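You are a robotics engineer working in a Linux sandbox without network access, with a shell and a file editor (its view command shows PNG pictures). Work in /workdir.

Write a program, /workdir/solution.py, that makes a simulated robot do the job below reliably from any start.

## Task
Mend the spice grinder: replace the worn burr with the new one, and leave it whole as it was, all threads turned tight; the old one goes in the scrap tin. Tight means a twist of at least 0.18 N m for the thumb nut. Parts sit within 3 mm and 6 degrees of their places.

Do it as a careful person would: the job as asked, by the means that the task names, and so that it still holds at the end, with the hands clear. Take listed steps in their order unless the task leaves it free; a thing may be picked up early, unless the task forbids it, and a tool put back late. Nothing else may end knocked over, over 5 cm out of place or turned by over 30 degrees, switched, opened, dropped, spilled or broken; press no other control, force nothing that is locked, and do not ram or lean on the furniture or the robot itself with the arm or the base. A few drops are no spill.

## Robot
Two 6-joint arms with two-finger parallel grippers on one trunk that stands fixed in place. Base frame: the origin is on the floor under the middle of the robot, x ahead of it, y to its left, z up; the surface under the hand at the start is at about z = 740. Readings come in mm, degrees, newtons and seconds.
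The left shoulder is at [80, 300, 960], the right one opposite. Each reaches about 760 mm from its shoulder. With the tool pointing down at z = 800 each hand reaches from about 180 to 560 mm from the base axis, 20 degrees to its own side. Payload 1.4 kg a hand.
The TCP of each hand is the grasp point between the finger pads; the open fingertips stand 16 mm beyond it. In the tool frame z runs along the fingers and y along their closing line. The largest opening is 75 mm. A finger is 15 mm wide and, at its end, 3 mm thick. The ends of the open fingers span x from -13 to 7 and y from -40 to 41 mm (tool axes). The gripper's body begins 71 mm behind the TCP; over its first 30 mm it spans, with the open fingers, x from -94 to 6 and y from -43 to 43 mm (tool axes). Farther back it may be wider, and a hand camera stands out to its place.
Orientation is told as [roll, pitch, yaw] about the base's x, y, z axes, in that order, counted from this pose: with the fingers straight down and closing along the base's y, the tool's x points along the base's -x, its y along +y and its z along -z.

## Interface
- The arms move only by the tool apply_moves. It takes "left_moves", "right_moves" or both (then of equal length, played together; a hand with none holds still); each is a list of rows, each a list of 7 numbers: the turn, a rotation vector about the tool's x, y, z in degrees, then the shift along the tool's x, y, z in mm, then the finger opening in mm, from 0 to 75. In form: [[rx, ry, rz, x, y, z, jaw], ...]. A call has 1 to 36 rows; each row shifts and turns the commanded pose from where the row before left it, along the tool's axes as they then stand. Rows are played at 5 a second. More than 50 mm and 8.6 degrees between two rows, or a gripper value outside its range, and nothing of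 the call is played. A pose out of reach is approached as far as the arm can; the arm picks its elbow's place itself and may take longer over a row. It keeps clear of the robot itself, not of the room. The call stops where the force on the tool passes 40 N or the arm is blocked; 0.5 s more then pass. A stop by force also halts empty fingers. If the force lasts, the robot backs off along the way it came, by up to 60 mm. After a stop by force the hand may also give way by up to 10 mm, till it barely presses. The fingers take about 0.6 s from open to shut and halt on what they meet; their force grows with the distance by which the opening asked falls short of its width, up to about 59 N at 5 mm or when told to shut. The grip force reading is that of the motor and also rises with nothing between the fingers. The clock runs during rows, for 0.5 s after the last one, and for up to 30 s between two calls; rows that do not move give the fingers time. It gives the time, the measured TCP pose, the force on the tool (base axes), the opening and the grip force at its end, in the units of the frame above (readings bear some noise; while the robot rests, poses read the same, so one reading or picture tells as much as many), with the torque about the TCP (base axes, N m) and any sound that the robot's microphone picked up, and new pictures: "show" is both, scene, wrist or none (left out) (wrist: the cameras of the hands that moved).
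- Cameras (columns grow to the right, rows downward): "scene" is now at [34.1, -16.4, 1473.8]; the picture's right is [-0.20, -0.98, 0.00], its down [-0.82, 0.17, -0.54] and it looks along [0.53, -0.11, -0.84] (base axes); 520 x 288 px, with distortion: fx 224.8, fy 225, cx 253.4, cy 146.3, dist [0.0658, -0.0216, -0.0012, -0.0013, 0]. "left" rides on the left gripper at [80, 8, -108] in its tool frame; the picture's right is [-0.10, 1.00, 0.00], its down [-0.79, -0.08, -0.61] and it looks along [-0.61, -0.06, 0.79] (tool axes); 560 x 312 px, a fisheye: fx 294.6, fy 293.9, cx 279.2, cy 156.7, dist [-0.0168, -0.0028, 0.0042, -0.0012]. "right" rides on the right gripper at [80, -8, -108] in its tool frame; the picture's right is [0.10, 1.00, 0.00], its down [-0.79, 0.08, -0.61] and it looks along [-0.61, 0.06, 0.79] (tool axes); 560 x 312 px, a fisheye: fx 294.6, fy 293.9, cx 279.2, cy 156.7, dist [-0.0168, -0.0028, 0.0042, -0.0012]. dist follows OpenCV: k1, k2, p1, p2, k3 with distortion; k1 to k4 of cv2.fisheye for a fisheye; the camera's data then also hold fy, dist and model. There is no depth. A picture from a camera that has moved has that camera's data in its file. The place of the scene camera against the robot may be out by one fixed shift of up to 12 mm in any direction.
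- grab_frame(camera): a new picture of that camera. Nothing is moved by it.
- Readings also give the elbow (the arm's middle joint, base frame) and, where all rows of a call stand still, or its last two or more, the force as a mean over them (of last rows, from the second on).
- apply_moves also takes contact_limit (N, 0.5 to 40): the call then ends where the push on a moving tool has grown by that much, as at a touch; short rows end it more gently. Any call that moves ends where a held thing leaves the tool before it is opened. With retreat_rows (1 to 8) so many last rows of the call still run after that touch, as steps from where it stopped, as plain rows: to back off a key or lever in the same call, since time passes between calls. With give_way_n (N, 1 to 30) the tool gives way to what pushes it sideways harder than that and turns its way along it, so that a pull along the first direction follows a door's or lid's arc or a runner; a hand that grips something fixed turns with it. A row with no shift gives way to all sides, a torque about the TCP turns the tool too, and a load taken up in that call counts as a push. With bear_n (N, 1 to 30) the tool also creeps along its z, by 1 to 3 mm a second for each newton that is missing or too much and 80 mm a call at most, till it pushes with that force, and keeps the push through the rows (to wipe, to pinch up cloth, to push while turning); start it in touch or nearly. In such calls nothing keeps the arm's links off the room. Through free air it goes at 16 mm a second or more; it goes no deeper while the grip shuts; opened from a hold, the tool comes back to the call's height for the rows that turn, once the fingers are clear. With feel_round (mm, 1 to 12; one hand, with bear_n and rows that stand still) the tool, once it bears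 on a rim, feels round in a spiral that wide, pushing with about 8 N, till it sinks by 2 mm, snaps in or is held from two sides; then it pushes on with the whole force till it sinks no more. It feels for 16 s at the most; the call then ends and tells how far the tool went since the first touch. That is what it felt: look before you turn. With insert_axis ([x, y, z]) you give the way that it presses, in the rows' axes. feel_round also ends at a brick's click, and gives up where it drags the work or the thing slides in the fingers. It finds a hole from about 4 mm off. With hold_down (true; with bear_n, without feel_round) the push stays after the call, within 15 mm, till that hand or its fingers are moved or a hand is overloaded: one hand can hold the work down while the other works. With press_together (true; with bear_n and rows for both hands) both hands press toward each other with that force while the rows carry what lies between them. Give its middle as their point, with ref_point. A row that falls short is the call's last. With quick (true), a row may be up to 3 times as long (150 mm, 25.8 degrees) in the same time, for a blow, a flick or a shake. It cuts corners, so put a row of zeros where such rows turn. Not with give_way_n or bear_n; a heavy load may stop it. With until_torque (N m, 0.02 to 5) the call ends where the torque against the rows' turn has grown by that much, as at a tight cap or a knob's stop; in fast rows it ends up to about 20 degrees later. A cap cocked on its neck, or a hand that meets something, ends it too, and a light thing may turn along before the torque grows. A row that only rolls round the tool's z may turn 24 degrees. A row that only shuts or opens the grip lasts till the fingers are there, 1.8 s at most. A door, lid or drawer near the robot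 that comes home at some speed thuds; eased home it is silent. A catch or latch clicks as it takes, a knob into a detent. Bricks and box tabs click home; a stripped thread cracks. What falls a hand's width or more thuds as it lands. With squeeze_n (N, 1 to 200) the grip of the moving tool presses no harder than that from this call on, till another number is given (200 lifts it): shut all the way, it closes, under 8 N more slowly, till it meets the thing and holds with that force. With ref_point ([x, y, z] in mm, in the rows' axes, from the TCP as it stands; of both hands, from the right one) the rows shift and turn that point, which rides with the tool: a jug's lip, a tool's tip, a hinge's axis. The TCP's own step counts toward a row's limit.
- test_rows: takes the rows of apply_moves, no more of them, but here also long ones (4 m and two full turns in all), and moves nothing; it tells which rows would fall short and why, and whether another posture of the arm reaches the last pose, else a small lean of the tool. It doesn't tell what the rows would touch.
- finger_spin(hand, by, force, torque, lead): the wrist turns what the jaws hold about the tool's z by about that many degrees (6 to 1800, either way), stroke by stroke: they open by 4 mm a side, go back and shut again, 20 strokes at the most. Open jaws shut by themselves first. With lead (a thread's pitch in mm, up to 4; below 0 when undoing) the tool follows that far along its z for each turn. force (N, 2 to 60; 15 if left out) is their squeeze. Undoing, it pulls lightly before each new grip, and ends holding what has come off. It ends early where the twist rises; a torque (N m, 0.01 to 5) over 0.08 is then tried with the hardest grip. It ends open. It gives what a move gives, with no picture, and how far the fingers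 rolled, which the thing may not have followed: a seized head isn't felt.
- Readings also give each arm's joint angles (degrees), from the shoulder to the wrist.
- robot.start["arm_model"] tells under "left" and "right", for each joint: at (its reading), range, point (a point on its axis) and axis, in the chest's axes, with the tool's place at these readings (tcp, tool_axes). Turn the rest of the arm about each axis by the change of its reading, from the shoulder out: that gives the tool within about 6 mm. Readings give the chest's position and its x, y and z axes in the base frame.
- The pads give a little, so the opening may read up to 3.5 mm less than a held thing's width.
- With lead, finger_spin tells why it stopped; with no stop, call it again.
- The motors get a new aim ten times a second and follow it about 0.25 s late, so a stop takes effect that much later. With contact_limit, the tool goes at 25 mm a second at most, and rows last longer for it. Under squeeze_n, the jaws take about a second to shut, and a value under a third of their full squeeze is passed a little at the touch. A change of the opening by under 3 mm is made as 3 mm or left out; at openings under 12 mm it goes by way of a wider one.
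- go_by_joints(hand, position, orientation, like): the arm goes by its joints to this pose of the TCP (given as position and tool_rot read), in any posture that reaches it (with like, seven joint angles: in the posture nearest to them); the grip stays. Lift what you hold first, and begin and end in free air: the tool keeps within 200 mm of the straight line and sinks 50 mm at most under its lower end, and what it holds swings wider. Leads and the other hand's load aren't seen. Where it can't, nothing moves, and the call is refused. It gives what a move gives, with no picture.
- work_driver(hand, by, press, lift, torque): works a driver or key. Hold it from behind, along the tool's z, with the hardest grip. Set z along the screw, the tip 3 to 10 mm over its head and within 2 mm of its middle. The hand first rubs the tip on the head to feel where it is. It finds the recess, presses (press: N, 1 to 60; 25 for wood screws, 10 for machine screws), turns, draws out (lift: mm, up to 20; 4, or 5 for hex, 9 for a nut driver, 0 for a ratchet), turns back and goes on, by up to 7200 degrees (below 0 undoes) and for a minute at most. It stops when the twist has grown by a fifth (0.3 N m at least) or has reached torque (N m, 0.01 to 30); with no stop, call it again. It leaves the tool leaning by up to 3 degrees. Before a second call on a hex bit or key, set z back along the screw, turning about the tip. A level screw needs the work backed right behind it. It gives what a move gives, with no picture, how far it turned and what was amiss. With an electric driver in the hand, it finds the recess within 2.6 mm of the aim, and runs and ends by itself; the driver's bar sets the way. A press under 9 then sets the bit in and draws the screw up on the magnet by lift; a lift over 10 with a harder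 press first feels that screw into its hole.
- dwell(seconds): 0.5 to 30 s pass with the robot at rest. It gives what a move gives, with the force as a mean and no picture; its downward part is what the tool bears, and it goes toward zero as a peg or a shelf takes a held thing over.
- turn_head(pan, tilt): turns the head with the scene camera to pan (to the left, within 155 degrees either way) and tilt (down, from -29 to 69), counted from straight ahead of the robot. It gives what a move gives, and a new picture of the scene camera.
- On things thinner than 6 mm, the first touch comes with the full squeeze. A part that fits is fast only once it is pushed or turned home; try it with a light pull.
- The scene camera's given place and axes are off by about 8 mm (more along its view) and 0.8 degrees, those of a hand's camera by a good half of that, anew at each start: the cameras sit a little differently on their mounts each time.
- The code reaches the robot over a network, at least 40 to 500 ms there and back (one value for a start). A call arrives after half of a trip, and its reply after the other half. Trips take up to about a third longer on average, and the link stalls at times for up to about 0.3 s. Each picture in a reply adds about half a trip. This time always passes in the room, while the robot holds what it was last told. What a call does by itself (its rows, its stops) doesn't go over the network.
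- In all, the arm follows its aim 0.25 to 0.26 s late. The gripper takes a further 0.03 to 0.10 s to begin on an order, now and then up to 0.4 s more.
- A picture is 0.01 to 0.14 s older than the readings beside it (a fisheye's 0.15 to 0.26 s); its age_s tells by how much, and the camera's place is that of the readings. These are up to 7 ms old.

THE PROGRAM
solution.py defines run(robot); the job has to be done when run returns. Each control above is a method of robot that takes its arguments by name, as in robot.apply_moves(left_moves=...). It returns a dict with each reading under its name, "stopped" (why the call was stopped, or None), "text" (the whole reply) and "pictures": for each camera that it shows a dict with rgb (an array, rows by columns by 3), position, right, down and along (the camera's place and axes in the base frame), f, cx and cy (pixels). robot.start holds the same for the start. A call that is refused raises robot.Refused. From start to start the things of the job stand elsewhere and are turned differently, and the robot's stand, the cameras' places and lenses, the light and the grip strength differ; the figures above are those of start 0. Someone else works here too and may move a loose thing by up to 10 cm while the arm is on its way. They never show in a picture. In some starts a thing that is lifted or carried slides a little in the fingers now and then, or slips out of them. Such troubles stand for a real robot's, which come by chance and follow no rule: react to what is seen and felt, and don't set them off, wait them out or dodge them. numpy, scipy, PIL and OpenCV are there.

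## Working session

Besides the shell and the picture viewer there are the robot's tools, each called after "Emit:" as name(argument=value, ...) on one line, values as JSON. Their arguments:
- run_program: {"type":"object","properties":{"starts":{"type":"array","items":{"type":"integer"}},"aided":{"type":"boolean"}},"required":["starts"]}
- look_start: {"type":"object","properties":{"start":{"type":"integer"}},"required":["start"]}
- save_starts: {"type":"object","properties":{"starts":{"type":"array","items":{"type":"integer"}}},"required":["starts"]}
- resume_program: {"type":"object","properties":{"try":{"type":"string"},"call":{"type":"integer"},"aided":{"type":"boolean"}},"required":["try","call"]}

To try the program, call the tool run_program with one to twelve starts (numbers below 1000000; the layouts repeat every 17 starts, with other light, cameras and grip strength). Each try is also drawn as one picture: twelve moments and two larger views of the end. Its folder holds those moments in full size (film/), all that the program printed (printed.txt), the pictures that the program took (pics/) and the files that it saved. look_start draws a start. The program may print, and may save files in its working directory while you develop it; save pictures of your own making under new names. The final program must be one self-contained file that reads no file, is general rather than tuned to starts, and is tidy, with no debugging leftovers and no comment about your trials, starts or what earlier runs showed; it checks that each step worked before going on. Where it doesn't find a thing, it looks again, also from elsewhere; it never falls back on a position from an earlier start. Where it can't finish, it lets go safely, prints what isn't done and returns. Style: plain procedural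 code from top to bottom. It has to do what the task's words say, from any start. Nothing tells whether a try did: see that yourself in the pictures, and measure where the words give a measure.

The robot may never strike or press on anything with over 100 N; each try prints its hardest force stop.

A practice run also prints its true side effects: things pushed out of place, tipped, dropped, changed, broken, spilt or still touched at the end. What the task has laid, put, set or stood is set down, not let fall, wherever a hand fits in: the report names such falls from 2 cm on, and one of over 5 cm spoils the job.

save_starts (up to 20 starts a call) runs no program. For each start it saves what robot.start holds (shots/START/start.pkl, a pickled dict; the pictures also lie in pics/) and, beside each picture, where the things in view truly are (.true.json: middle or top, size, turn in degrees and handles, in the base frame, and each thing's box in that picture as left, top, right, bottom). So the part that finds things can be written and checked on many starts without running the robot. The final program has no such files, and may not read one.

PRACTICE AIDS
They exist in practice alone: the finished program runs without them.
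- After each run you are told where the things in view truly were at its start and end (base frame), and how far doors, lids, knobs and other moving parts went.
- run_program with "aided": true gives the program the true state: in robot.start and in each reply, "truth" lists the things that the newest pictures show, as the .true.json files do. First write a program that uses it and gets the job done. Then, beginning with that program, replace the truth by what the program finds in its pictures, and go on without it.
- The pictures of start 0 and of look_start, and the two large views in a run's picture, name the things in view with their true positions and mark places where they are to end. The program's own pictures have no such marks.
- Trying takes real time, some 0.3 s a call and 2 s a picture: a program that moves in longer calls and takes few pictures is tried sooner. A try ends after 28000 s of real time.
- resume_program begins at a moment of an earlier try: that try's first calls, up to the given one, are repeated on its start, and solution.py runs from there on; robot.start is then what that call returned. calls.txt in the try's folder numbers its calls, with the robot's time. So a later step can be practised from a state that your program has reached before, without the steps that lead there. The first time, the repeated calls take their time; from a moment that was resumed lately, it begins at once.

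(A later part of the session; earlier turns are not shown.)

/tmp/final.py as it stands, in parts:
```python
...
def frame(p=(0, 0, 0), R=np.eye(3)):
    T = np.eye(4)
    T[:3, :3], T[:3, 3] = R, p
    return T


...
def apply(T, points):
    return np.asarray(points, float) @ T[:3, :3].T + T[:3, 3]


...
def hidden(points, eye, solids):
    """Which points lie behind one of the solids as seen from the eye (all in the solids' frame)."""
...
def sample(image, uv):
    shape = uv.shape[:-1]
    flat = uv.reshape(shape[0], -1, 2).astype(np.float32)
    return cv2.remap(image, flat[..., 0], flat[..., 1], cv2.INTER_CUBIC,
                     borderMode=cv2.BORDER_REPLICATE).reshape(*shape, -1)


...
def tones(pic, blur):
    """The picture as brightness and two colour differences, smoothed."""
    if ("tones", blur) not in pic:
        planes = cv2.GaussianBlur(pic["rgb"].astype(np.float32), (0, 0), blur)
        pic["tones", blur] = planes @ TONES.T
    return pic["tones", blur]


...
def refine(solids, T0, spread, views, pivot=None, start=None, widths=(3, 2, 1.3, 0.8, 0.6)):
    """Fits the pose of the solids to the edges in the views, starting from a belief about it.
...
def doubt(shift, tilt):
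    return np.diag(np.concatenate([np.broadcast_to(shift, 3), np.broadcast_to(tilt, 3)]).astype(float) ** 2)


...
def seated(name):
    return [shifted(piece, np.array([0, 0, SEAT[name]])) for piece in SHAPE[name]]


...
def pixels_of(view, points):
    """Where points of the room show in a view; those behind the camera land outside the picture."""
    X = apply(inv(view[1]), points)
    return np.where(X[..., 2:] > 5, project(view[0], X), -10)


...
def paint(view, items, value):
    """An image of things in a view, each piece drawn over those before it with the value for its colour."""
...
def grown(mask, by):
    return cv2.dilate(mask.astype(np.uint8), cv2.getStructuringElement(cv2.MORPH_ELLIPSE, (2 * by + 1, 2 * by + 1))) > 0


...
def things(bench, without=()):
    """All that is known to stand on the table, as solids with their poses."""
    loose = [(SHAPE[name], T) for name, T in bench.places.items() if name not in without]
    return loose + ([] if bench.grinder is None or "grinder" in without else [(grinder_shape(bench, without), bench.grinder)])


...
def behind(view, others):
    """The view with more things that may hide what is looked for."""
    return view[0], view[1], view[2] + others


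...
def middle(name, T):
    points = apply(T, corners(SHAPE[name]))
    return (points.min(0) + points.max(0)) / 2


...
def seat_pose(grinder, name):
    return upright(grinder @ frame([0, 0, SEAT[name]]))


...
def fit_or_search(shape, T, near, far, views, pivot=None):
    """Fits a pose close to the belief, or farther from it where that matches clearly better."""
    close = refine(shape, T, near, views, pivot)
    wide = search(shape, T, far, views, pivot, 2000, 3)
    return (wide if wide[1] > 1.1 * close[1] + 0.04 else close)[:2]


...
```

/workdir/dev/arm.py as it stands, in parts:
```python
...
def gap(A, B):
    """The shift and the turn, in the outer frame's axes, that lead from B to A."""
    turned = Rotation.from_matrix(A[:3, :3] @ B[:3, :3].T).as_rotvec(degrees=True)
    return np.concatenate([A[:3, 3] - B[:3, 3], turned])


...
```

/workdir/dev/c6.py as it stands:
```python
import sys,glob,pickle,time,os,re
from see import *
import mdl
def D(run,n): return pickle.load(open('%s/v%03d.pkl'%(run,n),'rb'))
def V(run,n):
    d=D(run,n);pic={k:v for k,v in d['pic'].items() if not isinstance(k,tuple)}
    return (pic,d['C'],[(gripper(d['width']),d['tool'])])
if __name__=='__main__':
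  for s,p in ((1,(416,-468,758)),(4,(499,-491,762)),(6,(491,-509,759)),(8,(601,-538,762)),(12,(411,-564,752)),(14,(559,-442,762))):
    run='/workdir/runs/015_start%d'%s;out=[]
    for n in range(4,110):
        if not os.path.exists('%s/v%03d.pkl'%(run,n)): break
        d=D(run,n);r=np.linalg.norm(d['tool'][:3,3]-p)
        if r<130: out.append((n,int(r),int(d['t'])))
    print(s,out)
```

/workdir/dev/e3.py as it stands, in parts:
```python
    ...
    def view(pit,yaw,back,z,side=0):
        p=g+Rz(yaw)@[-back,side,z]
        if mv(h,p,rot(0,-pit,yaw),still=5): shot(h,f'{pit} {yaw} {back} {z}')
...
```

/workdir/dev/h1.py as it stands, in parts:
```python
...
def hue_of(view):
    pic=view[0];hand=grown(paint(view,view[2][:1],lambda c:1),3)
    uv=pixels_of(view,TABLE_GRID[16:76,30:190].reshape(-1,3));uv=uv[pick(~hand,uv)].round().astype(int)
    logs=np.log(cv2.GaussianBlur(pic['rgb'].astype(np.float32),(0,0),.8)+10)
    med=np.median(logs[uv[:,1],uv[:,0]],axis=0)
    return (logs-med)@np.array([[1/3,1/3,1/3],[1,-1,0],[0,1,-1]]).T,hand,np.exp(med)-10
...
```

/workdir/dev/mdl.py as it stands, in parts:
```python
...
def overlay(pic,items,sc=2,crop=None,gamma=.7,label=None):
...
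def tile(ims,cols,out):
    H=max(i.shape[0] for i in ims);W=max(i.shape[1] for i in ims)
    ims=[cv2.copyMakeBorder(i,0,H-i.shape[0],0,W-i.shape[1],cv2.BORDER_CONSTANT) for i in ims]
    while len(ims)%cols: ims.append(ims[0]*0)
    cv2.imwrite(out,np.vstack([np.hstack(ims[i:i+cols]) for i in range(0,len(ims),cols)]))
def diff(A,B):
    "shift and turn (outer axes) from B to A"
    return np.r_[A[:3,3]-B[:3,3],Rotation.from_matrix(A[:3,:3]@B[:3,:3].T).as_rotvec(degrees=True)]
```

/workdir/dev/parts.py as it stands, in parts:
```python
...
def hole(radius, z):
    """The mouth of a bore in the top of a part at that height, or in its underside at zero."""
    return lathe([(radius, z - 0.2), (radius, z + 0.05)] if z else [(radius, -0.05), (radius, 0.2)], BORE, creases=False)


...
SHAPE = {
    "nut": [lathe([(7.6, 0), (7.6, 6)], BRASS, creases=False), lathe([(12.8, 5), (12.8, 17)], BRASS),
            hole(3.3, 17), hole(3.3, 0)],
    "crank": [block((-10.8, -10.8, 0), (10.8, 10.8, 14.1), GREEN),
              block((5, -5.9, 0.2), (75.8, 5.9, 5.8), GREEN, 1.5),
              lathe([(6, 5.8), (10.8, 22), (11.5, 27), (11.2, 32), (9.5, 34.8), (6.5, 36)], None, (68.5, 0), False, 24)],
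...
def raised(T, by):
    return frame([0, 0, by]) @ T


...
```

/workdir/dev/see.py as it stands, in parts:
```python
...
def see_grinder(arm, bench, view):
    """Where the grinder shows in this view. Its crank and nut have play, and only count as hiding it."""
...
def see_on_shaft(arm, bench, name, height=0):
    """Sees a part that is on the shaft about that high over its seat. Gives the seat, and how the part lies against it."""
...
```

```bash
cd /workdir/runs; grep -n "recognise" 017_start27/log.txt | cut -c1-110 | head -20; grep -n "recognise\|TROUBLE" 017_start26/log.txt | cut -c1-150; grep -h "recognise worn" 01[57]*/log.txt
```

```text
19:  recognise grinder 0.83 [ 441.99 -222.66  734.54] [-0.    0.03  1.  ] -144
28:  recognise grinder 0.8 [ 442.71 -216.74  738.52] [-0.02  0.02  1.  ] -143
37:  recognise grinder 0.78 [ 439.1  -212.88  740.32] [-0.01  0.    1.  ] -143
67:  recognise tin 0.72 [573.81  93.03 734.73] [0.   0.03 1.  ] 81
79:  recognise tin 0.62 [585.11  95.17 742.24] [-0.01 -0.03  1.  ] 88
88:  recognise board 0.63 [ 508.65 -464.28  737.22] [ 0.04 -0.03  1.  ] -270
100:  recognise board 0.66 [ 509.72 -465.25  738.47] [0.01 0.01 1.  ] -269
109:  recognise new burr 0.53 [ 472.72 -445.22  757.4 ] [-0.87  0.02 -0.5 ] -181
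121:  recognise new burr 0.26 [ 466.95 -442.18  760.55] [-0.85  0.12 -0.51] -188
134:  recognise new burr 0.46 [ 470.5  -475.82  759.24] [-0.84 -0.08 -0.54] -175
146:  recognise new burr 0.29 [ 471.43 -444.6   760.93] [-0.86  0.01 -0.51] -181
160:  recognise new burr 0.48 [ 469.91 -444.48  767.72] [-0.9   0.02 -0.44] -182
172:  recognise new burr 0.29 [ 468.34 -443.83  760.34] [-0.85  0.06 -0.53] -184
186:  recognise new burr 0.46 [ 471.9  -478.19  758.46] [-0.89  0.06 -0.46] -184
198:  recognise new burr 0.32 [ 475.54 -471.29  758.4 ] [-0.85 -0.03 -0.53] -178
211:  recognise new burr 0.44 [ 471.96 -476.26  758.25] [-0.85 -0.18 -0.5 ] -168
223:  recognise new burr 0.33 [ 474.83 -473.6   758.07] [-0.84 -0.04 -0.55] -178
237:  recognise new burr 0.39 [ 470.4  -446.3   758.42] [-0.86  0.2  -0.47] -193
249:  recognise new burr 0.26 [ 467.08 -443.69  759.9 ] [-0.86  0.1  -0.51] -187
263:  recognise new burr 0.49 [ 471.97 -478.61  758.81] [-0.87 -0.02 -0.49] -179
19:  recognise grinder 0.78 [ 489.27 -171.88  734.46] [-0.05  0.05  1.  ] -71
28:  recognise grinder 0.8 [ 500.05 -154.09  743.37] [-0.06  0.03  1.  ] -71
37:  recognise grinder 0.37 [ 466.61 -155.17  742.16] [-0.04  0.05  1.  ] -252
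69:  recognise tin 0.73 [518.35 209.1  737.21] [0.04 0.03 1.  ] -259
81:  recognise tin 0.57 [532.07 221.39 740.99] [-0.01 -0.01  1.  ] -263
90:  recognise board 0.68 [ 470.4  -379.64  739.47] [ 0.02 -0.06  1.  ] -260
102:  recognise board 0.64 [ 476.08 -379.29  737.31] [0.03 0.   1.  ] -259
111:  recognise new burr 0.72 [ 427.73 -426.82  743.45] [-0.01  0.    1.  ] -1
123:  recognise new burr 0.77 [ 427.11 -426.39  750.9 ] [-0.03 -0.04  1.  ] 0
261:TROUBLE 540.7 ('the arm was stopped (stopped in row 7 (right hand): the held thing left the tool; the commanded pose is now the measured one)',)
274:  recognise worn burr 0.52 [ 477.6  -159.79  818.33] [-0.51 -0.05  0.86] -175
286:  recognise worn burr 0.71 [ 483.51 -155.14  812.47] [-0. -0.  1.] -1
318:  recognise worn burr 0.57 [543.53 219.57 756.7 ] [-0.99  0.13  0.  ] -188
396:TROUBLE 768.5 ('the arm was stopped (stopped in row 8 (right hand): the held thing left the tool; the commanded pose is now the measured one)',)
409:  recognise hopper 0.65 [324.23 -62.47 738.2 ] [ 0.06 -0.03  1.  ] -1
421:  recognise hopper 0.61 [329.88 -62.54 739.87] [0.01 0.02 1.  ] -1
  recognise worn burr 0.49 [ 468.29 -157.67  817.79] [-0.36 -0.25  0.9 ] -141
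  recognise worn burr 0.6 [ 474.03 -154.65  812.4 ] [-0.   -0.02  1.  ] 3
  recognise worn burr 0.46 [599.08 213.01 759.95] [-0.89 -0.04 -0.45] -177
  recognise worn burr 0.6 [ 384.53 -227.04  812.39] [-0.01  0.    1.  ] 0
  recognise worn burr 0.65 [ 387.82 -226.64  812.09] [-0.02 -0.01  1.  ] 1
  recognise worn burr 0.49 [593.81 153.17 760.44] [-0.24  0.85 -0.47] -254
  recognise worn burr 0.52 [634.18 160.79 749.43] [0.36 0.3  0.88] 42
  recognise worn burr 0.42 [589.76 103.45 758.24] [-0.58  0.68 -0.44] -229
  recognise worn burr 0.51 [ 457.68 -231.79  811.91] [ 0.   -0.01  1.  ] 0
  recognise worn burr 0.62 [ 461.85 -231.38  812.22] [-0.   -0.02  1.  ] 1
  recognise worn burr 0.38 [650.03  69.82 749.4 ] [0.36 0.3  0.88] 42
  recognise worn burr 0.46 [572.2  107.26 754.52] [ 0.19 -0.98 -0.  ] -79
  recognise worn burr 0.46 [581.82 205.66 756.33] [-1.    0.07  0.  ] -184
  recognise worn burr 0.55 [528.57  78.6  756.49] [-0.97  0.24  0.01] -194
  recognise worn burr 0.52 [ 477.6  -159.79  818.33] [-0.51 -0.05  0.86] -175
  recognise worn burr 0.71 [ 483.51 -155.14  812.47] [-0. -0.  1.] -1
  recognise worn burr 0.57 [543.53 219.57 756.7 ] [-0.99  0.13  0.  ] -188
  recognise worn burr 0.57 [548.1  166.3  757.36] [-1.    0.06  0.01] -183
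  recognise worn burr 0.58 [564.15 208.53 742.71] [-0.  0.  1.] 0
  recognise worn burr 0.42 [613.09  96.43 741.23] [-0.01  0.    1.  ] -1
  recognise worn burr 0.55 [701.67  31.56 740.15] [ 0.02 -0.02  1.  ] -1
```

```bash
cd /workdir/dev; cat > h6.py <<'E'
from h1 import *
ims=[]
for run in sorted(glob.glob('/workdir/runs/017_start*')):
    f=run+'/cp_06_new_burr.pkl'
    if not os.path.exists(f): continue
    _,N,arm,(b,)=pickle.load(open(f,'rb'));n=N[0];v=V(run,n);T=b.places['worn burr'];u=[559,311]-pixels_of(v,middle('worn burr',T))
    h,hand,med=hue_of(v);m=paint(v,[([SHAPE['worn burr'][0]],T)],lambda c:1)>0;m=~grown(~m,5)
    print(run[-2:],np.median(h[m],0),np.percentile(h[m],15,0),np.percentile(h[m],85,0))
    c=(max(u[0]-75,0),max(u[1]-55,0),u[0]+75,u[1]+55)
    ims.append(mdl.overlay(v[0],[(SHAPE['worn burr'],T,behind(v,things(b,['worn burr'])),(0,255,255))],sc=3,crop=c,gamma=1,label=run[-2:]))
mdl.tile(ims,4,'/tmp/a.png')
E
python3 h6.py
```

```text
19 [-0.71  0.04  0.06] [-0.94 -0.02  0.02] [-0.54  0.09  0.09]
22 [-0.76  0.11  0.  ] [-0.99  0.05 -0.04] [-0.57  0.16  0.05]
24 [-0.73  0.03  0.02] [-0.97 -0.03 -0.02] [-0.52  0.08  0.07]
26 [-0.74 -0.   -0.02] [-0.98 -0.05 -0.06] [-0.52  0.04  0.03]
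28 [-0.86  0.06  0.  ] [-1.13  0.   -0.04] [-0.61  0.13  0.03]
30 [-0.76  0.04 -0.02] [-0.98 -0.01 -0.05] [-0.54  0.08  0.02]
32 [-0.66  0.05  0.07] [-0.87 -0.    0.05] [-0.52  0.09  0.11]
33 [-0.74  0.1   0.01] [-0.9   0.05 -0.02] [-0.56  0.15  0.05]
```

View /tmp/a.png

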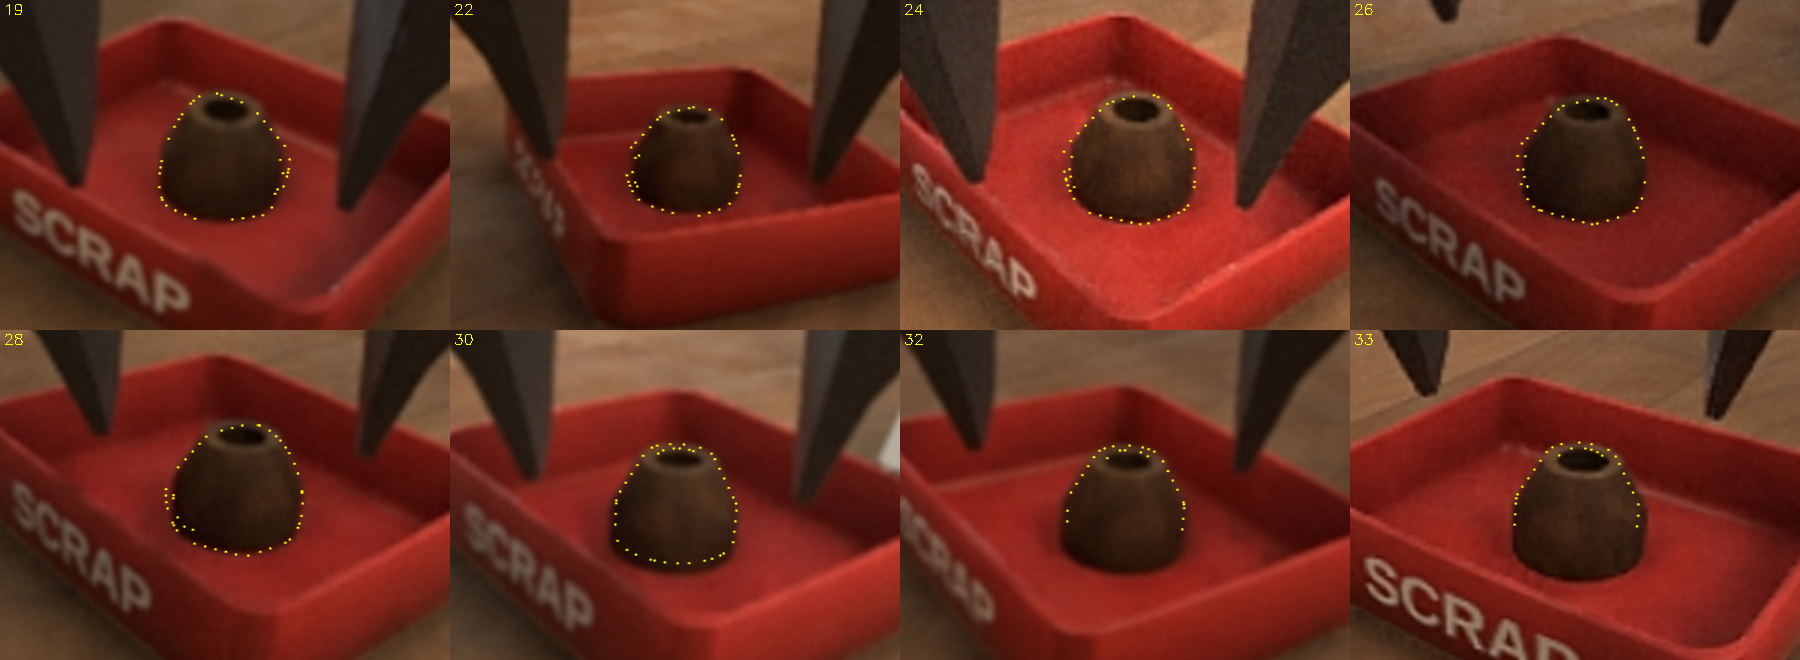

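```bash
cd /workdir/dev; grep -h " down " ../runs/017*/log.txt | grep -o "worn burr \[[^]]*\]" | head -4; grep -h "worn burr" ../runs/017_start19/printed.txt | head -3; cat > n1.py <<'E'
from h1 import *
import see,dbg
see.log=lambda *a:None;dbg.draw=lambda *a:None
def nutviews(run):
    "view numbers of see_on_shaft(nut) calls with logged heights"
    L=open(run+'/log.txt').read().split('\n');out=[];step=None
    for i,l in enumerate(L):
        if l.startswith('====='): step=l.split()[1]
        if l.startswith('  on shaft nut'):
            out.append((step,int(L[i-1].split()[1]),float(l.split('[')[1].split()[2]),[float(x) for x in L[i-1].split('[')[1].strip(']').split()]))
    return out
if __name__=='__main__':
  prof=[]
  for s in (19,22,24,26,28,32,33):
    run='/workdir/runs/017_start%d'%s;b=pickle.load(open(run+'/cp_02_crank.pkl','rb'))[3][0];b.fitted=['ring','hopper','crank','nut'];b.places={}
    acc=[]
    for step,n,h,g in nutviews(run)[2:12]:
        v=V(run,n);G=see_grinder(None if 0 else SimpleNamespace(hand='right',q=D(run,n)['q'],offset=np.zeros(6),shift=np.zeros(3)),b,v)
        t=np.radians(np.arange(0,360,3));rs=np.arange(38,49,.25)
        P=np.stack([rs[None]*np.cos(t)[:,None],rs[None]*np.sin(t)[:,None],np.full((len(t),len(rs)),133.9)],-1)
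        eye=apply(inv(G),v[1][:3,3]);ok=~hidden(P[:,20],eye,seated('crank')+seated('nut'))
        uv=pixels_of(v,apply(G,P));ok&=(uv[:,-1,1]>4)&(uv[:,0,1]>4)
        side=np.abs(np.sin(t-np.arctan2(eye[1],eye[0])))>.6
        c=sample(tones(v[0],.5),uv[ok&side]);acc.append(np.linalg.norm(np.diff(c,axis=1),axis=2).mean(0))
    print(s,' '.join('%.0f'%(x*3) for x in np.mean(acc,0)))
  print(rs[:-1]+.125)
E
python3 n1.py
```

```text
worn burr [575, 95, 756]
worn burr [572, 194, 764]
worn burr [519, 78, 756]
worn burr [537, 157, 756]
19 2 2 2 2 2 2 2 3 3 5 9 15 21 26 29 26 22 16 10 6 4 3 6 9 13 17 21 24 23 20 16 11 8 6 4 3 3 3 3 2 2 2 2
22 2 2 2 2 2 2 2 2 3 4 7 13 21 27 30 29 24 17 10 6 4 4 8 12 19 27 35 39 38 32 23 16 11 8 6 5 5 5 5 5 5 5 4
24 3 3 3 3 3 3 3 4 5 6 8 17 32 50 59 54 38 23 13 8 5 5 8 12 18 29 45 56 54 42 27 19 14 11 9 8 7 6 6 6 6 6 7
26 2 2 2 2 3 3 4 4 6 8 11 19 30 41 48 46 39 27 16 8 4 3 4 7 10 15 21 26 28 24 17 11 8 7 6 5 5 4 4 3 3 3 3
28 2 2 2 2 2 2 3 3 5 7 11 19 27 34 38 35 29 21 14 8 5 4 5 9 13 20 26 30 31 26 20 13 9 7 5 4 3 3 3 3 3 3 3
32 1 1 1 1 2 2 2 3 4 7 12 20 27 32 35 33 29 23 16 11 7 5 6 8 12 16 20 23 23 21 17 12 8 6 4 3 2 2 2 2 2 2 2
33 2 2 2 2 3 3 3 4 4 6 9 12 25 46 65 63 43 23 13 9 6 5 6 9 13 20 33 44 42 29 17 11 8 6 4 4 3 3 3 3 3 3 3
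[38.12 38.38 38.62 38.88 39.12 39.38 39.62 39.88 40.12 40.38 40.62 40.88 41.12 41.38 41.62 41.88 42.12 42.38 42.62 42.88 43.12 43.38 43.62 43.88 44.12 44.38 44.62 44.88 45.12 45.38 45.62 45.88 46.12 46.38 46.62 46.88
 47.12 47.38 47.62 47.88 48.12 48.38 48.62]
```

```bash
cd /workdir/dev; cat > n2.py <<'E'
from n1 import *
import parts
RIM=hole(41.7,55.9)
def measure(b,v,tool,height,mode):
    see.tool_pose=lambda arm:tool
    rest=SimpleNamespace(grinder=b.grinder,places={},fitted=['ring','hopper','crank'])
    G=rest.grinder=see_grinder(None,rest,behind(v,[(seated('nut'),raised(b.grinder,height))]))
    seat=G@frame([0,0,166]);vv=behind(v,things(rest))
    near,far=doubt([.5,.5,1],[1.5,1.5,2]),doubt([.7,.7,5],[2,2,4])
    T,share=fit_or_search(SHAPE['nut'],raised(seat,height),near,far,[vv]);out=[gap(T,seat)[2],np.linalg.norm(gap(T,seat)[:2])]
    if mode:
        C,sh,_=refine(SHAPE['crank'],G@frame([0,0,152]),doubt(1.2,[2,2.5,3]),[behind(v,[(SHAPE['nut'],T)])])
        seat2=frame(apply(C,[0,0,14]),G[:3,:3])
        T2,share=fit_or_search(SHAPE['nut'],raised(seat2,height),near,far,[vv]);out+=[gap(T2,seat2)[2],np.linalg.norm(gap(T2,seat2)[:2]),sh]
    return out
for s in map(int,sys.argv[1:]):
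    run='/workdir/runs/017_start%d'%s;R=[]
    for step,n,h,g in nutviews(run):
        if step!='10': continue
        b=pickle.load(open(run+'/cp_10_nut.pkl','rb'))[3][0];v=V(run,n);tool=D(run,n)['tool']
        if RIM not in [p for p in SHAPE['hopper'] if p is RIM]: SHAPE['hopper'].append(RIM)
        try: R.append([n,h]+measure(b,v,tool,R[-1][2] if R else 5.5,1))
        except Trouble: pass
        if len(R)>19: break
    print(s);print(np.array(R).T)
E
(python3 n2.py 19 30 22 24 > /tmp/1.txt &  python3 n2.py 26 28 32 33 > /tmp/2.txt; wait); cat /tmp/1.txt /tmp/2.txt
```

```text
19
[[117.   118.   119.   120.   121.   122.   123.   124.   125.   126.   127.   128.   129.   130.   131.   132.   133.   134.   135.   136.  ]
 [  5.47   8.81   7.66   5.29   4.64   4.33   3.86   3.39   3.03   2.63   2.27   1.89   1.45   1.12   0.76   0.34   0.02   1.47   0.08   0.09]
 [  5.47   5.24   5.42   5.11   4.68   4.35   3.92   3.46   3.07   2.68   2.33   1.96   1.49   1.19   0.81   0.4    0.03  -0.34  -0.28  -0.03]
 [  0.6    0.37   0.43   0.45   0.47   0.4    0.48   0.38   0.32   0.37   0.37   0.35   0.42   0.41   0.36   0.35   0.47   0.38   0.52   0.48]
 [  4.99   5.35   5.39   5.32   4.81   4.4    3.99   3.62   3.24   2.84   2.45   2.09   1.68   1.32   0.99   0.66   0.6    0.04  -0.36  -0.  ]
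 [  0.32   0.13   0.13   0.14   0.12   0.34   0.3    0.33   0.36   0.36   0.31   0.35   0.28   0.34   0.32   0.32   0.38   0.42   0.33   0.28]
 [  0.88   0.83   0.79   0.83   0.81   0.84   0.83   0.85   0.82   0.81   0.82   0.81   0.83   0.79   0.83   0.82   0.79   0.78   0.89   0.87]]
30
[[121.  ]
 [  8.32]
 [  5.68]
 [  0.46]
 [  4.69]
 [  0.34]
 [  0.84]]
22
[[112.   113.   114.   115.   116.   117.   118.   119.   120.   121.   122.   123.   124.   125.   126.   127.  ]
 [  5.91   5.04   5.53   4.99   4.58   4.19   3.81   3.4    3.     2.51   2.18   1.67   1.34   0.77   0.41   0.09]
 [  5.75   5.39   5.55   4.96   4.56   4.2    3.8    3.39   2.95   2.5    2.14   1.67   1.3    0.75   0.36   0.06]
 [  0.84   1.01   0.88   1.     0.99   0.82   0.89   0.95   0.91   0.84   0.85   0.89   0.93   0.82   0.86   0.85]
 [  4.89   5.72   5.59   5.13   4.7    4.17   3.84   3.32   2.9    2.43   2.04   1.6    1.23   0.73   0.45   0.25]
 [  0.28   0.17   0.07   0.19   0.14   0.46   0.41   0.41   0.44   0.51   0.51   0.49   0.36   0.49   0.39   0.39]
 [  0.89   0.82   0.79   0.76   0.76   0.77   0.8    0.79   0.81   0.79   0.79   0.8    0.81   0.79   0.8    0.84]]
24
[[150.   151.   152.   153.   154.   155.   156.   157.   158.   159.   160.   161.   162.   163.   164.   165.   166.   167.  ]
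 [  5.63   4.98   5.37   4.78   4.47   4.22   3.79   3.51   3.04   2.64   2.33   1.95   1.56   1.23   0.74   0.43  -0.03  -0.31]
 [  5.59   5.14   5.29   4.69   4.37   4.09   3.67   3.4    2.92   2.54   2.2    1.8    1.45   1.14   0.63   0.28  -0.14  -0.45]
 [  0.48   0.31   0.36   0.29   0.25   0.22   0.32   0.31   0.29   0.26   0.28   0.3    0.32   0.36   0.3    0.37   0.4    0.41]
 [  4.74   5.31   5.43   4.75   4.46   4.27   3.76   3.45   3.16   2.63   2.46   2.     1.71   1.31   0.97   0.7    0.14  -0.31]
 [  0.27   0.44   0.37   0.42   0.09   0.12   0.08   0.12   0.1    0.19   0.27   0.33   0.16   0.3    0.14   0.15   0.09   0.2 ]
 [  0.87   0.88   0.84   0.85   0.86   0.88   0.89   0.85   0.86   0.87   0.83   0.83   0.75   0.85   0.84   0.83   0.83   0.76]]
26
[[136.   137.   138.   139.   140.   141.   142.   143.   144.   145.   146.   147.   148.   149.   150.  ]
 [  5.29   5.33   5.59   5.15   4.56   4.24   3.69   3.19   2.85   2.36   1.98   1.43   1.02   0.54   0.07]
 [  5.35   5.45   5.55   5.1    4.53   4.19   3.65   3.15   2.78   2.31   1.91   1.39   0.98   0.5    0.03]
 [  0.65   0.65   0.69   0.65   0.63   0.64   0.64   0.66   0.69   0.71   0.63   0.72   0.68   0.67   0.71]
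 [  4.21   4.95   5.26   4.84   4.32   4.09   3.47   2.9    2.6    2.11   1.75   1.24   0.92   0.54   0.27]
 [  0.28   0.34   0.32   0.24   0.51   0.4    0.39   0.36   0.3    0.35   0.36   0.18   0.2    0.13   0.57]
 [  0.73   0.9    0.78   0.81   0.86   0.82   0.85   0.81   0.81   0.82   0.8    0.84   0.84   0.87   0.61]]
28
[[111.   112.   113.   114.   115.   116.   117.   118.   119.   120.   121.   122.   123.   124.   125.   126.  ]
 [  5.82   4.87   5.25   4.89   4.34   4.07   3.61   3.18   2.68   2.27   1.84   1.42   0.94   0.52   0.03  -0.38]
 [  5.81   5.16   5.24   4.83   4.28   3.96   3.54   3.08   2.63   2.19   1.77   1.34   0.9    0.42  -0.03  -0.42]
 [  0.44   0.44   0.44   0.38   0.38   0.37   0.4    0.33   0.35   0.34   0.35   0.42   0.38   0.35   0.34   0.35]
 [  4.31   5.14   5.38   4.94   4.46   4.19   3.78   3.21   2.91   2.45   2.08   1.68   1.24   0.67   0.17  -0.28]
 [  0.23   0.36   0.38   0.33   0.08   0.06   0.11   0.19   0.13   0.18   0.16   0.17   0.12   0.25   0.04   0.18]
 [  0.73   0.81   0.82   0.85   0.84   0.87   0.87   0.86   0.81   0.86   0.82   0.83   0.84   0.83   0.86   0.79]]
32
[[116.   117.   118.   119.   120.   121.   122.   123.   124.   125.   126.   127.   128.   129.   130.   131.   132.   133.   134.  ]
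 [  5.5    5.55   5.67   5.47   5.13   4.71   4.28   3.91   3.61   3.34   3.14   2.63   2.85   1.99   1.85   1.32   1.08   0.67   0.19]
 [  5.6    5.51   5.45   5.16   4.89   4.45   4.02   3.68   3.36   2.97   2.77   2.23   2.02   1.65   1.44   1.     0.88   0.25  -0.04]
 [  0.27   0.12   0.16   0.22   0.2    0.07   0.15   0.02   0.11   0.06   0.2    0.12   0.07   0.07   0.06   0.19   0.26   0.17   0.14]
 [  4.84   5.48   5.41   5.16   4.87   4.4    3.95   3.66   3.46   3.07   2.86   2.31   2.08   1.65   1.56   0.94   0.7    0.41   0.15]
 [  0.28   0.11   0.11   0.1    0.15   0.35   0.29   0.35   0.35   0.41   0.39   0.31   0.33   0.35   0.4    0.17   0.11   0.49   0.41]
 [  0.77   0.82   0.73   0.83   0.83   0.74   0.78   0.74   0.75   0.75   0.73   0.77   0.73   0.72   0.72   0.8    0.76   0.78   0.76]]
33
[[115.   116.   117.   118.   119.   120.   121.   122.   123.   124.   125.   126.   127.   128.   129.   130.  ]
 [  5.21   5.3    5.7    5.26   4.96   4.41   3.99   3.66   3.18   2.78   2.24   1.88   1.46   1.04   0.53   0.09]
 [  5.13   5.41   5.62   5.19   4.86   4.32   3.94   3.55   3.08   2.7    2.17   1.79   1.38   0.97   0.45   0.07]
 [  0.1    0.23   0.16   0.07   0.13   0.04   0.13   0.14   0.02   0.12   0.06   0.1    0.12   0.13   0.08   0.08]
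 [  4.93   5.34   5.48   4.85   4.46   4.01   3.57   3.23   2.65   2.11   1.65   1.23   0.78   0.67   0.31   0.11]
 [  0.3    0.32   0.26   0.38   0.34   0.37   0.42   0.31   0.56   0.63   0.66   0.68   0.63   0.39   0.32   0.16]
 [  0.92   0.89   0.4    0.91   0.91   0.9    0.89   0.89   0.89   0.9    0.91   0.89   0.88   0.91   0.91   0.93]]
```

```bash
cd /workdir/runs; grep -h "^  lift" 01[57]*/log.txt | tr -d '[]' | awk '{print $4}' | sort -n | head -12 | tr '\n' ' '; echo; for s in 19 22 24 26 28 30 32 33; do echo -n "$s: "; grep -o "hopper \[[^]]*\] y[-0-9]*" 017_start$s/log.txt | awk '{print $NF}' | tr '\n' ' '; echo -n " | ring "; grep -o "ring \[[^]]*\] y[-0-9]*" 017_start$s/log.txt | awk '{print $NF}' | tr '\n' ' '; echo -n " | base "; grep -o "base \[[^]]*\] y[-0-9]*" 017_start$s/log.txt | awk '{print $NF}' | uniq | tr '\n' ' ';echo; done; grep -n "hopper \[" 017_start22/log.txt | cut -c1-40; python3 -c "
import json,glob
for f in glob.glob('/workdir/shots/0/pics/*.true.json')[:1]:
    for x in json.load(open(f))['things']: print(x)"
```

```text
-30.22 -29.9 -27.19 -25.48 -12.95 -12.93 -11.93 -11.37 -10.86 -10.82 -10.67 -10.42 
19: y-121 y-100 y-99 y-99 y-89 y-113 y-113 y-113 y-113 y-113  | ring y-121 y-76 y-76 y-76 y-122 y-122 y-122 y-122 y-122 y-122  | base y-121 y-122 
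22: y-109 y-72 y-72 y-72 y-72 y-95 y-95 y-95 y-95  | ring y-109 y-123 y-123 y-123 y-108 y-108 y-108 y-108 y-108  | base y-109 
24: y-84 y-95 y-95 y-95 y-95 y-84 y-84 y-84 y-84  | ring y-84 y-46 y-46 y-47 y-84 y-84 y-84 y-84 y-84  | base y-84 
26: y-73 y-51 y-51 y-51 y-51 y-52 y-75 y-75 y-75 y-75  | ring y-74 y-84 y-84 y-84 y-71 y-71 y-71 y-71 y-71  | base y-73 
28: y-66 y-46 y-46 y-46 y-46 y-66 y-66 y-66 y-66  | ring y-66 y-81 y-81 y-81 y-65 y-65 y-65 y-65 y-65  | base y-66 
30: y-121 y-130 y-130 y-130 y-131 y-122 y-122 y-122 y-122  | ring y-121 y-103 y-103 y-103 y-122 y-122 y-122 y-122 y-122  | base y-121 y-120 y-119 
32: y-91 y-69 y-69 y-69 y-69 y-91 y-91 y-91 y-91  | ring y-91 y-46 y-46 y-46 y-92 y-91 y-91 y-91 y-91  | base y-91 
33: y-127 y-164 y-164 y-164 y-164 y-127 y-127 y-127 y-127  | ring y-127 y-101 y-101 y-101 y-127 y-127 y-127 y-127 y-127  | base y-127 y-126 
222:528.2 gripped w 19.0 34.5 F [-3.03, 
233:552.5 down w 17.9 34.9 F [-0.11, -0.
323:730.8 fitted w 46.0 0.1 F [-0.07, 0.
359:812.3 fitted w 58.5 0.0 F [-0.25, 0.
368:834.9 gripped w 17.9 35.6 F [2.92, 2
386:873.4 down w 17.9 35.3 F [-0.49, 0.1
389:878.4 fitted w 33.1 0.0 F [0.27, 0.8
425:940.7 fitted w 35.0 0.0 F [0.16, -0.
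452:991.7 fitted w 38.8 0.0 F [-6.18, -4
{'name': 'spice grinder base', 'centre': [418.0, -255.0, 828.0], 'size': [124.0, 136.0, 176.0], 'yaw': -116.0, 'tilt': 0, 'foot_top_z': [740.0, 916.0], 'box': [274, 130, 311, 173]}
{'name': 'new burr', 'centre': [411.0, -535.0, 762.0], 'size': [33.0, 33.0, 24.0], 'yaw': -35.0, 'tilt': 0, 'foot_top_z': [750.0, 774.0], 'box': [360, 139, 370, 149]}
{'name': 'grinding ring', 'centre': [424.0, -258.0, 827.0], 'size': [46.0, 46.0, 30.0], 'yaw': -116.0, 'tilt': 0, 'foot_top_z': [812.0, 842.0], 'box': [291, 135, 304, 145]}
{'name': 'brass hopper', 'centre': [424.0, -258.0, 855.0], 'size': [90.0, 90.0, 74.0], 'yaw': -116.0, 'tilt': 0, 'foot_top_z': [818.0, 892.0], 'box': [286, 124, 307, 151]}
{'name': 'grinder crank', 'centre': [408.0, -289.0, 910.0], 'size': [90.0, 23.0, 36.0], 'yaw': -116.0, 'tilt': 0, 'foot_top_z': [892.0, 928.0], 'box': [296, 129, 304, 135]}
{'name': 'thumb nut', 'centre': [424.0, -258.0, 914.0], 'size': [26.0, 26.0, 17.0], 'yaw': -116.0, 'tilt': 0, 'foot_top_z': [906.0, 923.0], 'box': [297, 122, 306, 131]}
{'name': 'worn burr', 'centre': [424.0, -258.0, 824.0], 'size': [33.0, 33.0, 24.0], 'yaw': -116.0, 'tilt': 0, 'foot_top_z': [812.0, 836.0], 'box': [293, 140, 301, 145]}
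{'name': 'scrap tin', 'top': [545.0, 88.0, 744.0], 'size': [100.0, 80.0], 'yaw': -108.0}
{'name': 'spares board', 'centre': [454.0, -485.0, 745.0], 'size': [100.0, 110.0, 10.0], 'yaw': -86.0, 'tilt': 0, 'foot_top_z': [740.0, 750.0], 'box': [348, 128, 363, 149]}
{'name': 'scrap tin', 'centre': [545.0, 88.0, 754.0], 'size': [110.0, 90.0, 28.0], 'yaw': -108.0, 'tilt': 0, 'foot_top_z': [740.0, 768.0], 'box': [180, 129, 214, 155]}
{'name': 'spice grinder leaflet', 'centre': [708.0, -267.0, 873.0], 'size': [420.0, 193.0, 265.0], 'yaw': -91.0, 'tilt': 0, 'foot_top_z': [740.0, 1005.0], 'box': [221, 30, 337, 124]}
```

```bash
cd /workdir/dev; cat > n3.py <<'E'
from h1 import *
ims=[]
for s in (22,19,33):
    run='/workdir/runs/017_start%d'%s;L=open(run+'/log.txt').read().split('\n');step=None;ns=[]
    for l in L:
        if l.startswith('====='): step=l.split()[1]
        if step=='08' and (l.startswith('  part hopper') or l.startswith('  grip ') or l.startswith('  grinder')): 
            n=int(l.split()[2 if 'part' in l else 1])
            if n not in ns: ns.append(n)
    for n in (ns[0],ns[2],ns[4],ns[-1]):
        v=V(run,n);ims.append(mdl.overlay(v[0],[],sc=1.7,crop=(140,110,440,312),gamma=.7,label='%d v%d'%(s,n)))
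mdl.tile(ims,4,'/tmp/a.png')
E
python3 n3.py
```

```text
(no output)
```

View /tmp/a.png

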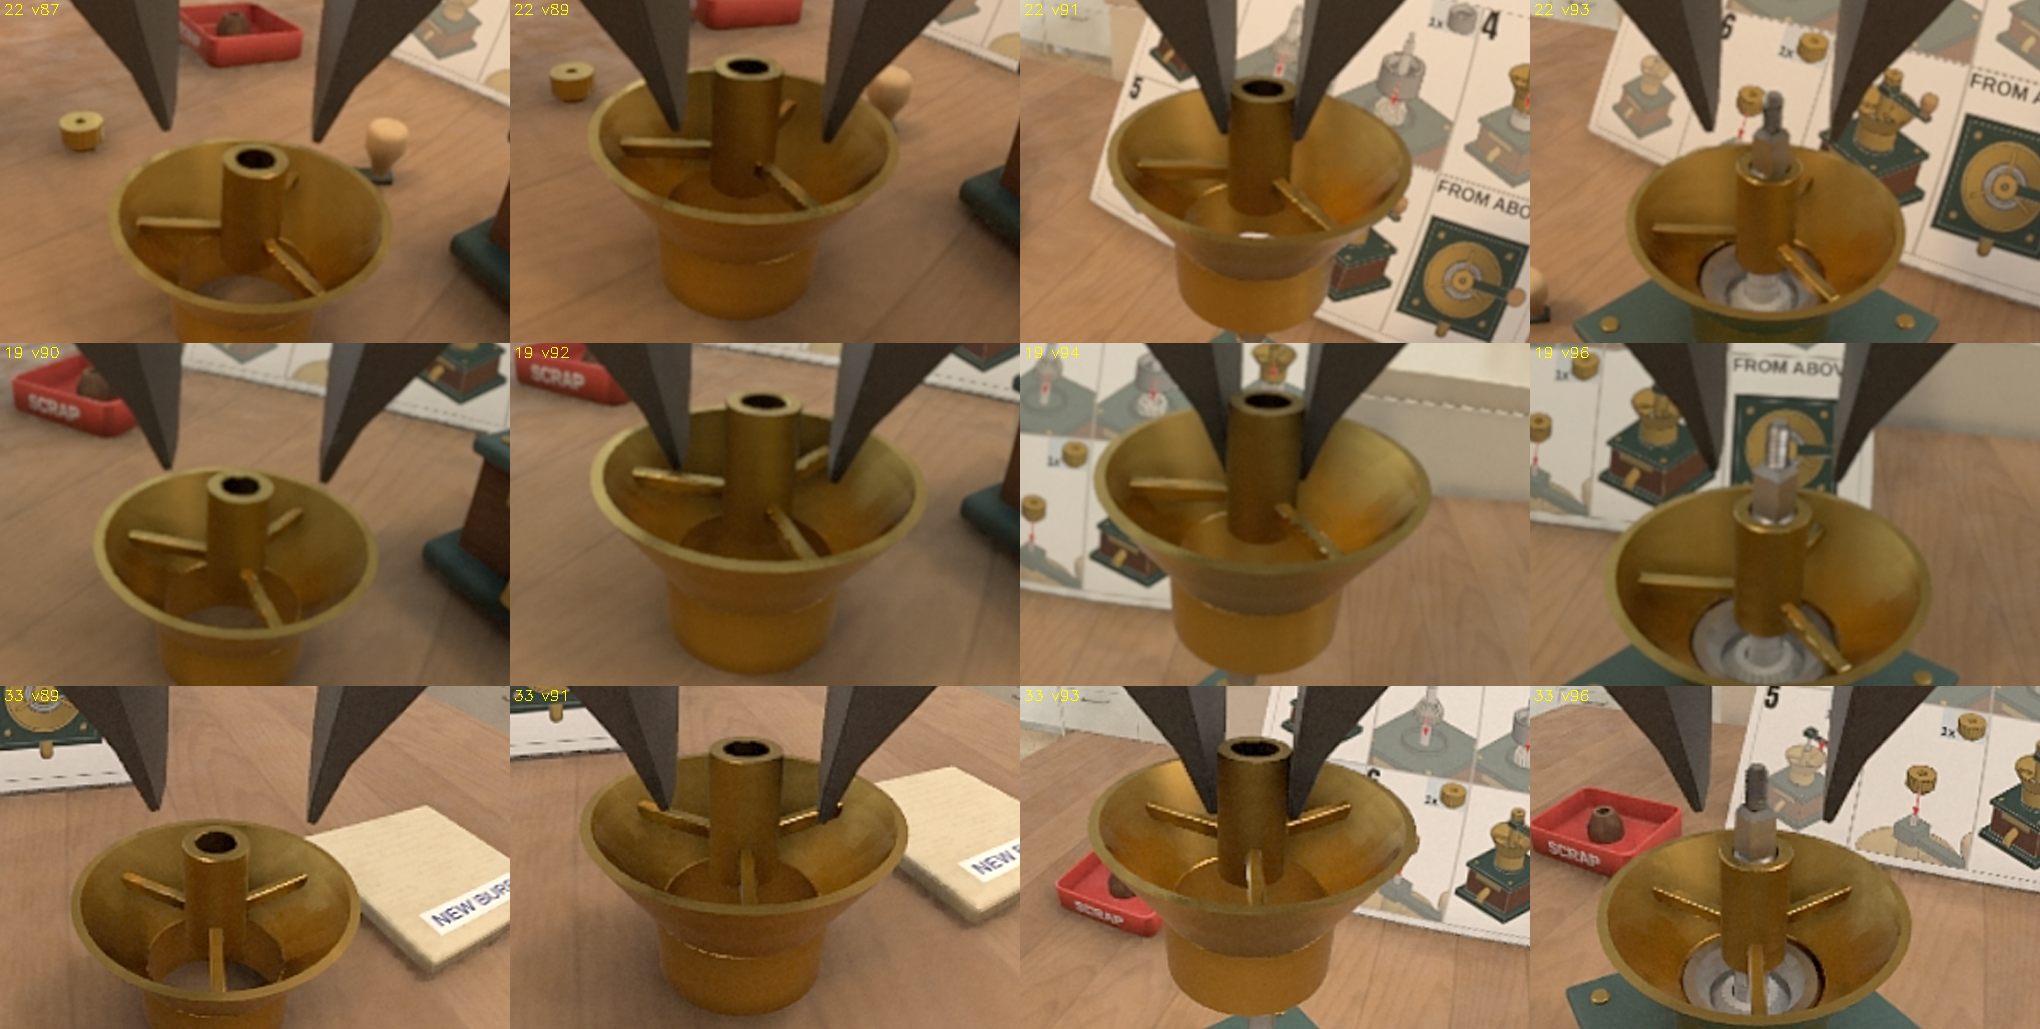

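```bash
cd /workdir/dev; cat > n4.py <<'E'
from n1 import *
def ridge(view,T,z):
    t,r=np.meshgrid(np.radians(np.arange(360)),np.arange(14,31,2.),indexing='ij')
    P=np.stack([r*np.cos(t),r*np.sin(t),np.full(t.shape,z)],-1)
    light=np.log(sample(tones(view[0],.6),pixels_of(view,apply(T,P)))[...,0]+10)
    R=np.minimum(light-np.roll(light,7,0),light-np.roll(light,-7,0)).clip(0,.3)
    eye=apply(inv(T),view[1][:3,3]);flat=P.reshape(-1,3)
    hid=hidden(flat,eye,[SHAPE['hopper'][2]])
    rim=flat+(eye-flat)*((55.9-z)/(eye[2]-z));hid|=np.hypot(rim[:,0],rim[:,1])>40
    for sh,place in view[2][:1]: hid|=hidden(apply(inv(place)@T,flat),apply(inv(place),view[1][:3,3]),sh)
    R=R*~hid.reshape(R.shape)
    return R.reshape(3,120,-1).sum((0,2))
if __name__=='__main__':
  for s in (19,22,24,26,28,32,33):
    run='/workdir/runs/017_start%d'%s;L=open(run+'/log.txt').read().split('\n');step=None;ns=[]
    for l in L:
        if l.startswith('====='): step=l.split()[1]
        if step=='03' and l.startswith('  grinder'): ns.append(int(l.split()[1]))
    b=pickle.load(open(run+'/cp_03_hopper.pkl','rb'))[3][0];n=ns[-1];v=V(run,n);see.tool_pose=lambda a:D(run,n)['tool']
    G=see_grinder(None,b,v);T=seat_pose(G,'hopper')
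    print(s,' '.join('%d:%.1f@%d'%(z,ridge(v,T,z).max(),ridge(v,T,z).argmax()) for z in range(38,52,1)))
E
python3 n4.py
```

```text
19 38:0.7@56 39:0.8@110 40:0.9@108 41:1.1@103 42:1.6@102 43:2.2@100 44:2.5@99 45:2.8@98 46:3.0@95 47:3.4@94 48:5.0@90 49:4.2@91 50:3.0@87 51:2.6@85
22 38:1.2@54 39:1.1@55 40:1.1@104 41:1.3@101 42:1.9@101 43:2.0@99 44:2.4@98 45:2.9@96 46:3.6@95 47:3.9@93 48:6.5@91 49:4.6@91 50:3.7@88 51:3.4@86
24 38:1.4@113 39:1.4@111 40:1.8@109 41:2.0@107 42:1.8@105 43:1.9@103 44:2.1@101 45:2.3@99 46:2.5@94 47:2.3@93 48:3.6@88 49:3.1@90 50:2.2@84 51:1.9@81
26 38:0.9@116 39:0.8@113 40:1.2@110 41:1.6@109 42:1.7@109 43:1.8@113 44:1.8@116 45:1.9@98 46:2.2@98 47:2.0@3 48:3.3@88 49:3.0@89 50:2.1@94 51:2.0@98
28 38:0.8@45 39:0.8@63 40:0.9@115 41:1.3@68 42:1.4@108 43:1.8@107 44:2.5@105 45:1.7@102 46:1.9@100 47:2.1@97 48:2.4@93 49:4.4@90 50:2.4@85 51:1.9@98
32 38:0.8@116 39:1.2@113 40:1.4@111 41:1.8@108 42:1.8@107 43:1.5@104 44:2.4@100 45:2.6@100 46:2.1@4 47:2.3@5 48:2.7@89 49:2.5@88 50:2.1@84 51:1.8@82
33 38:1.3@115 39:1.5@113 40:1.5@86 41:1.8@108 42:1.8@107 43:2.2@103 44:2.5@101 45:2.6@99 46:3.8@85 47:6.6@89 48:5.8@90 49:3.9@86 50:3.0@86 51:2.7@88
```

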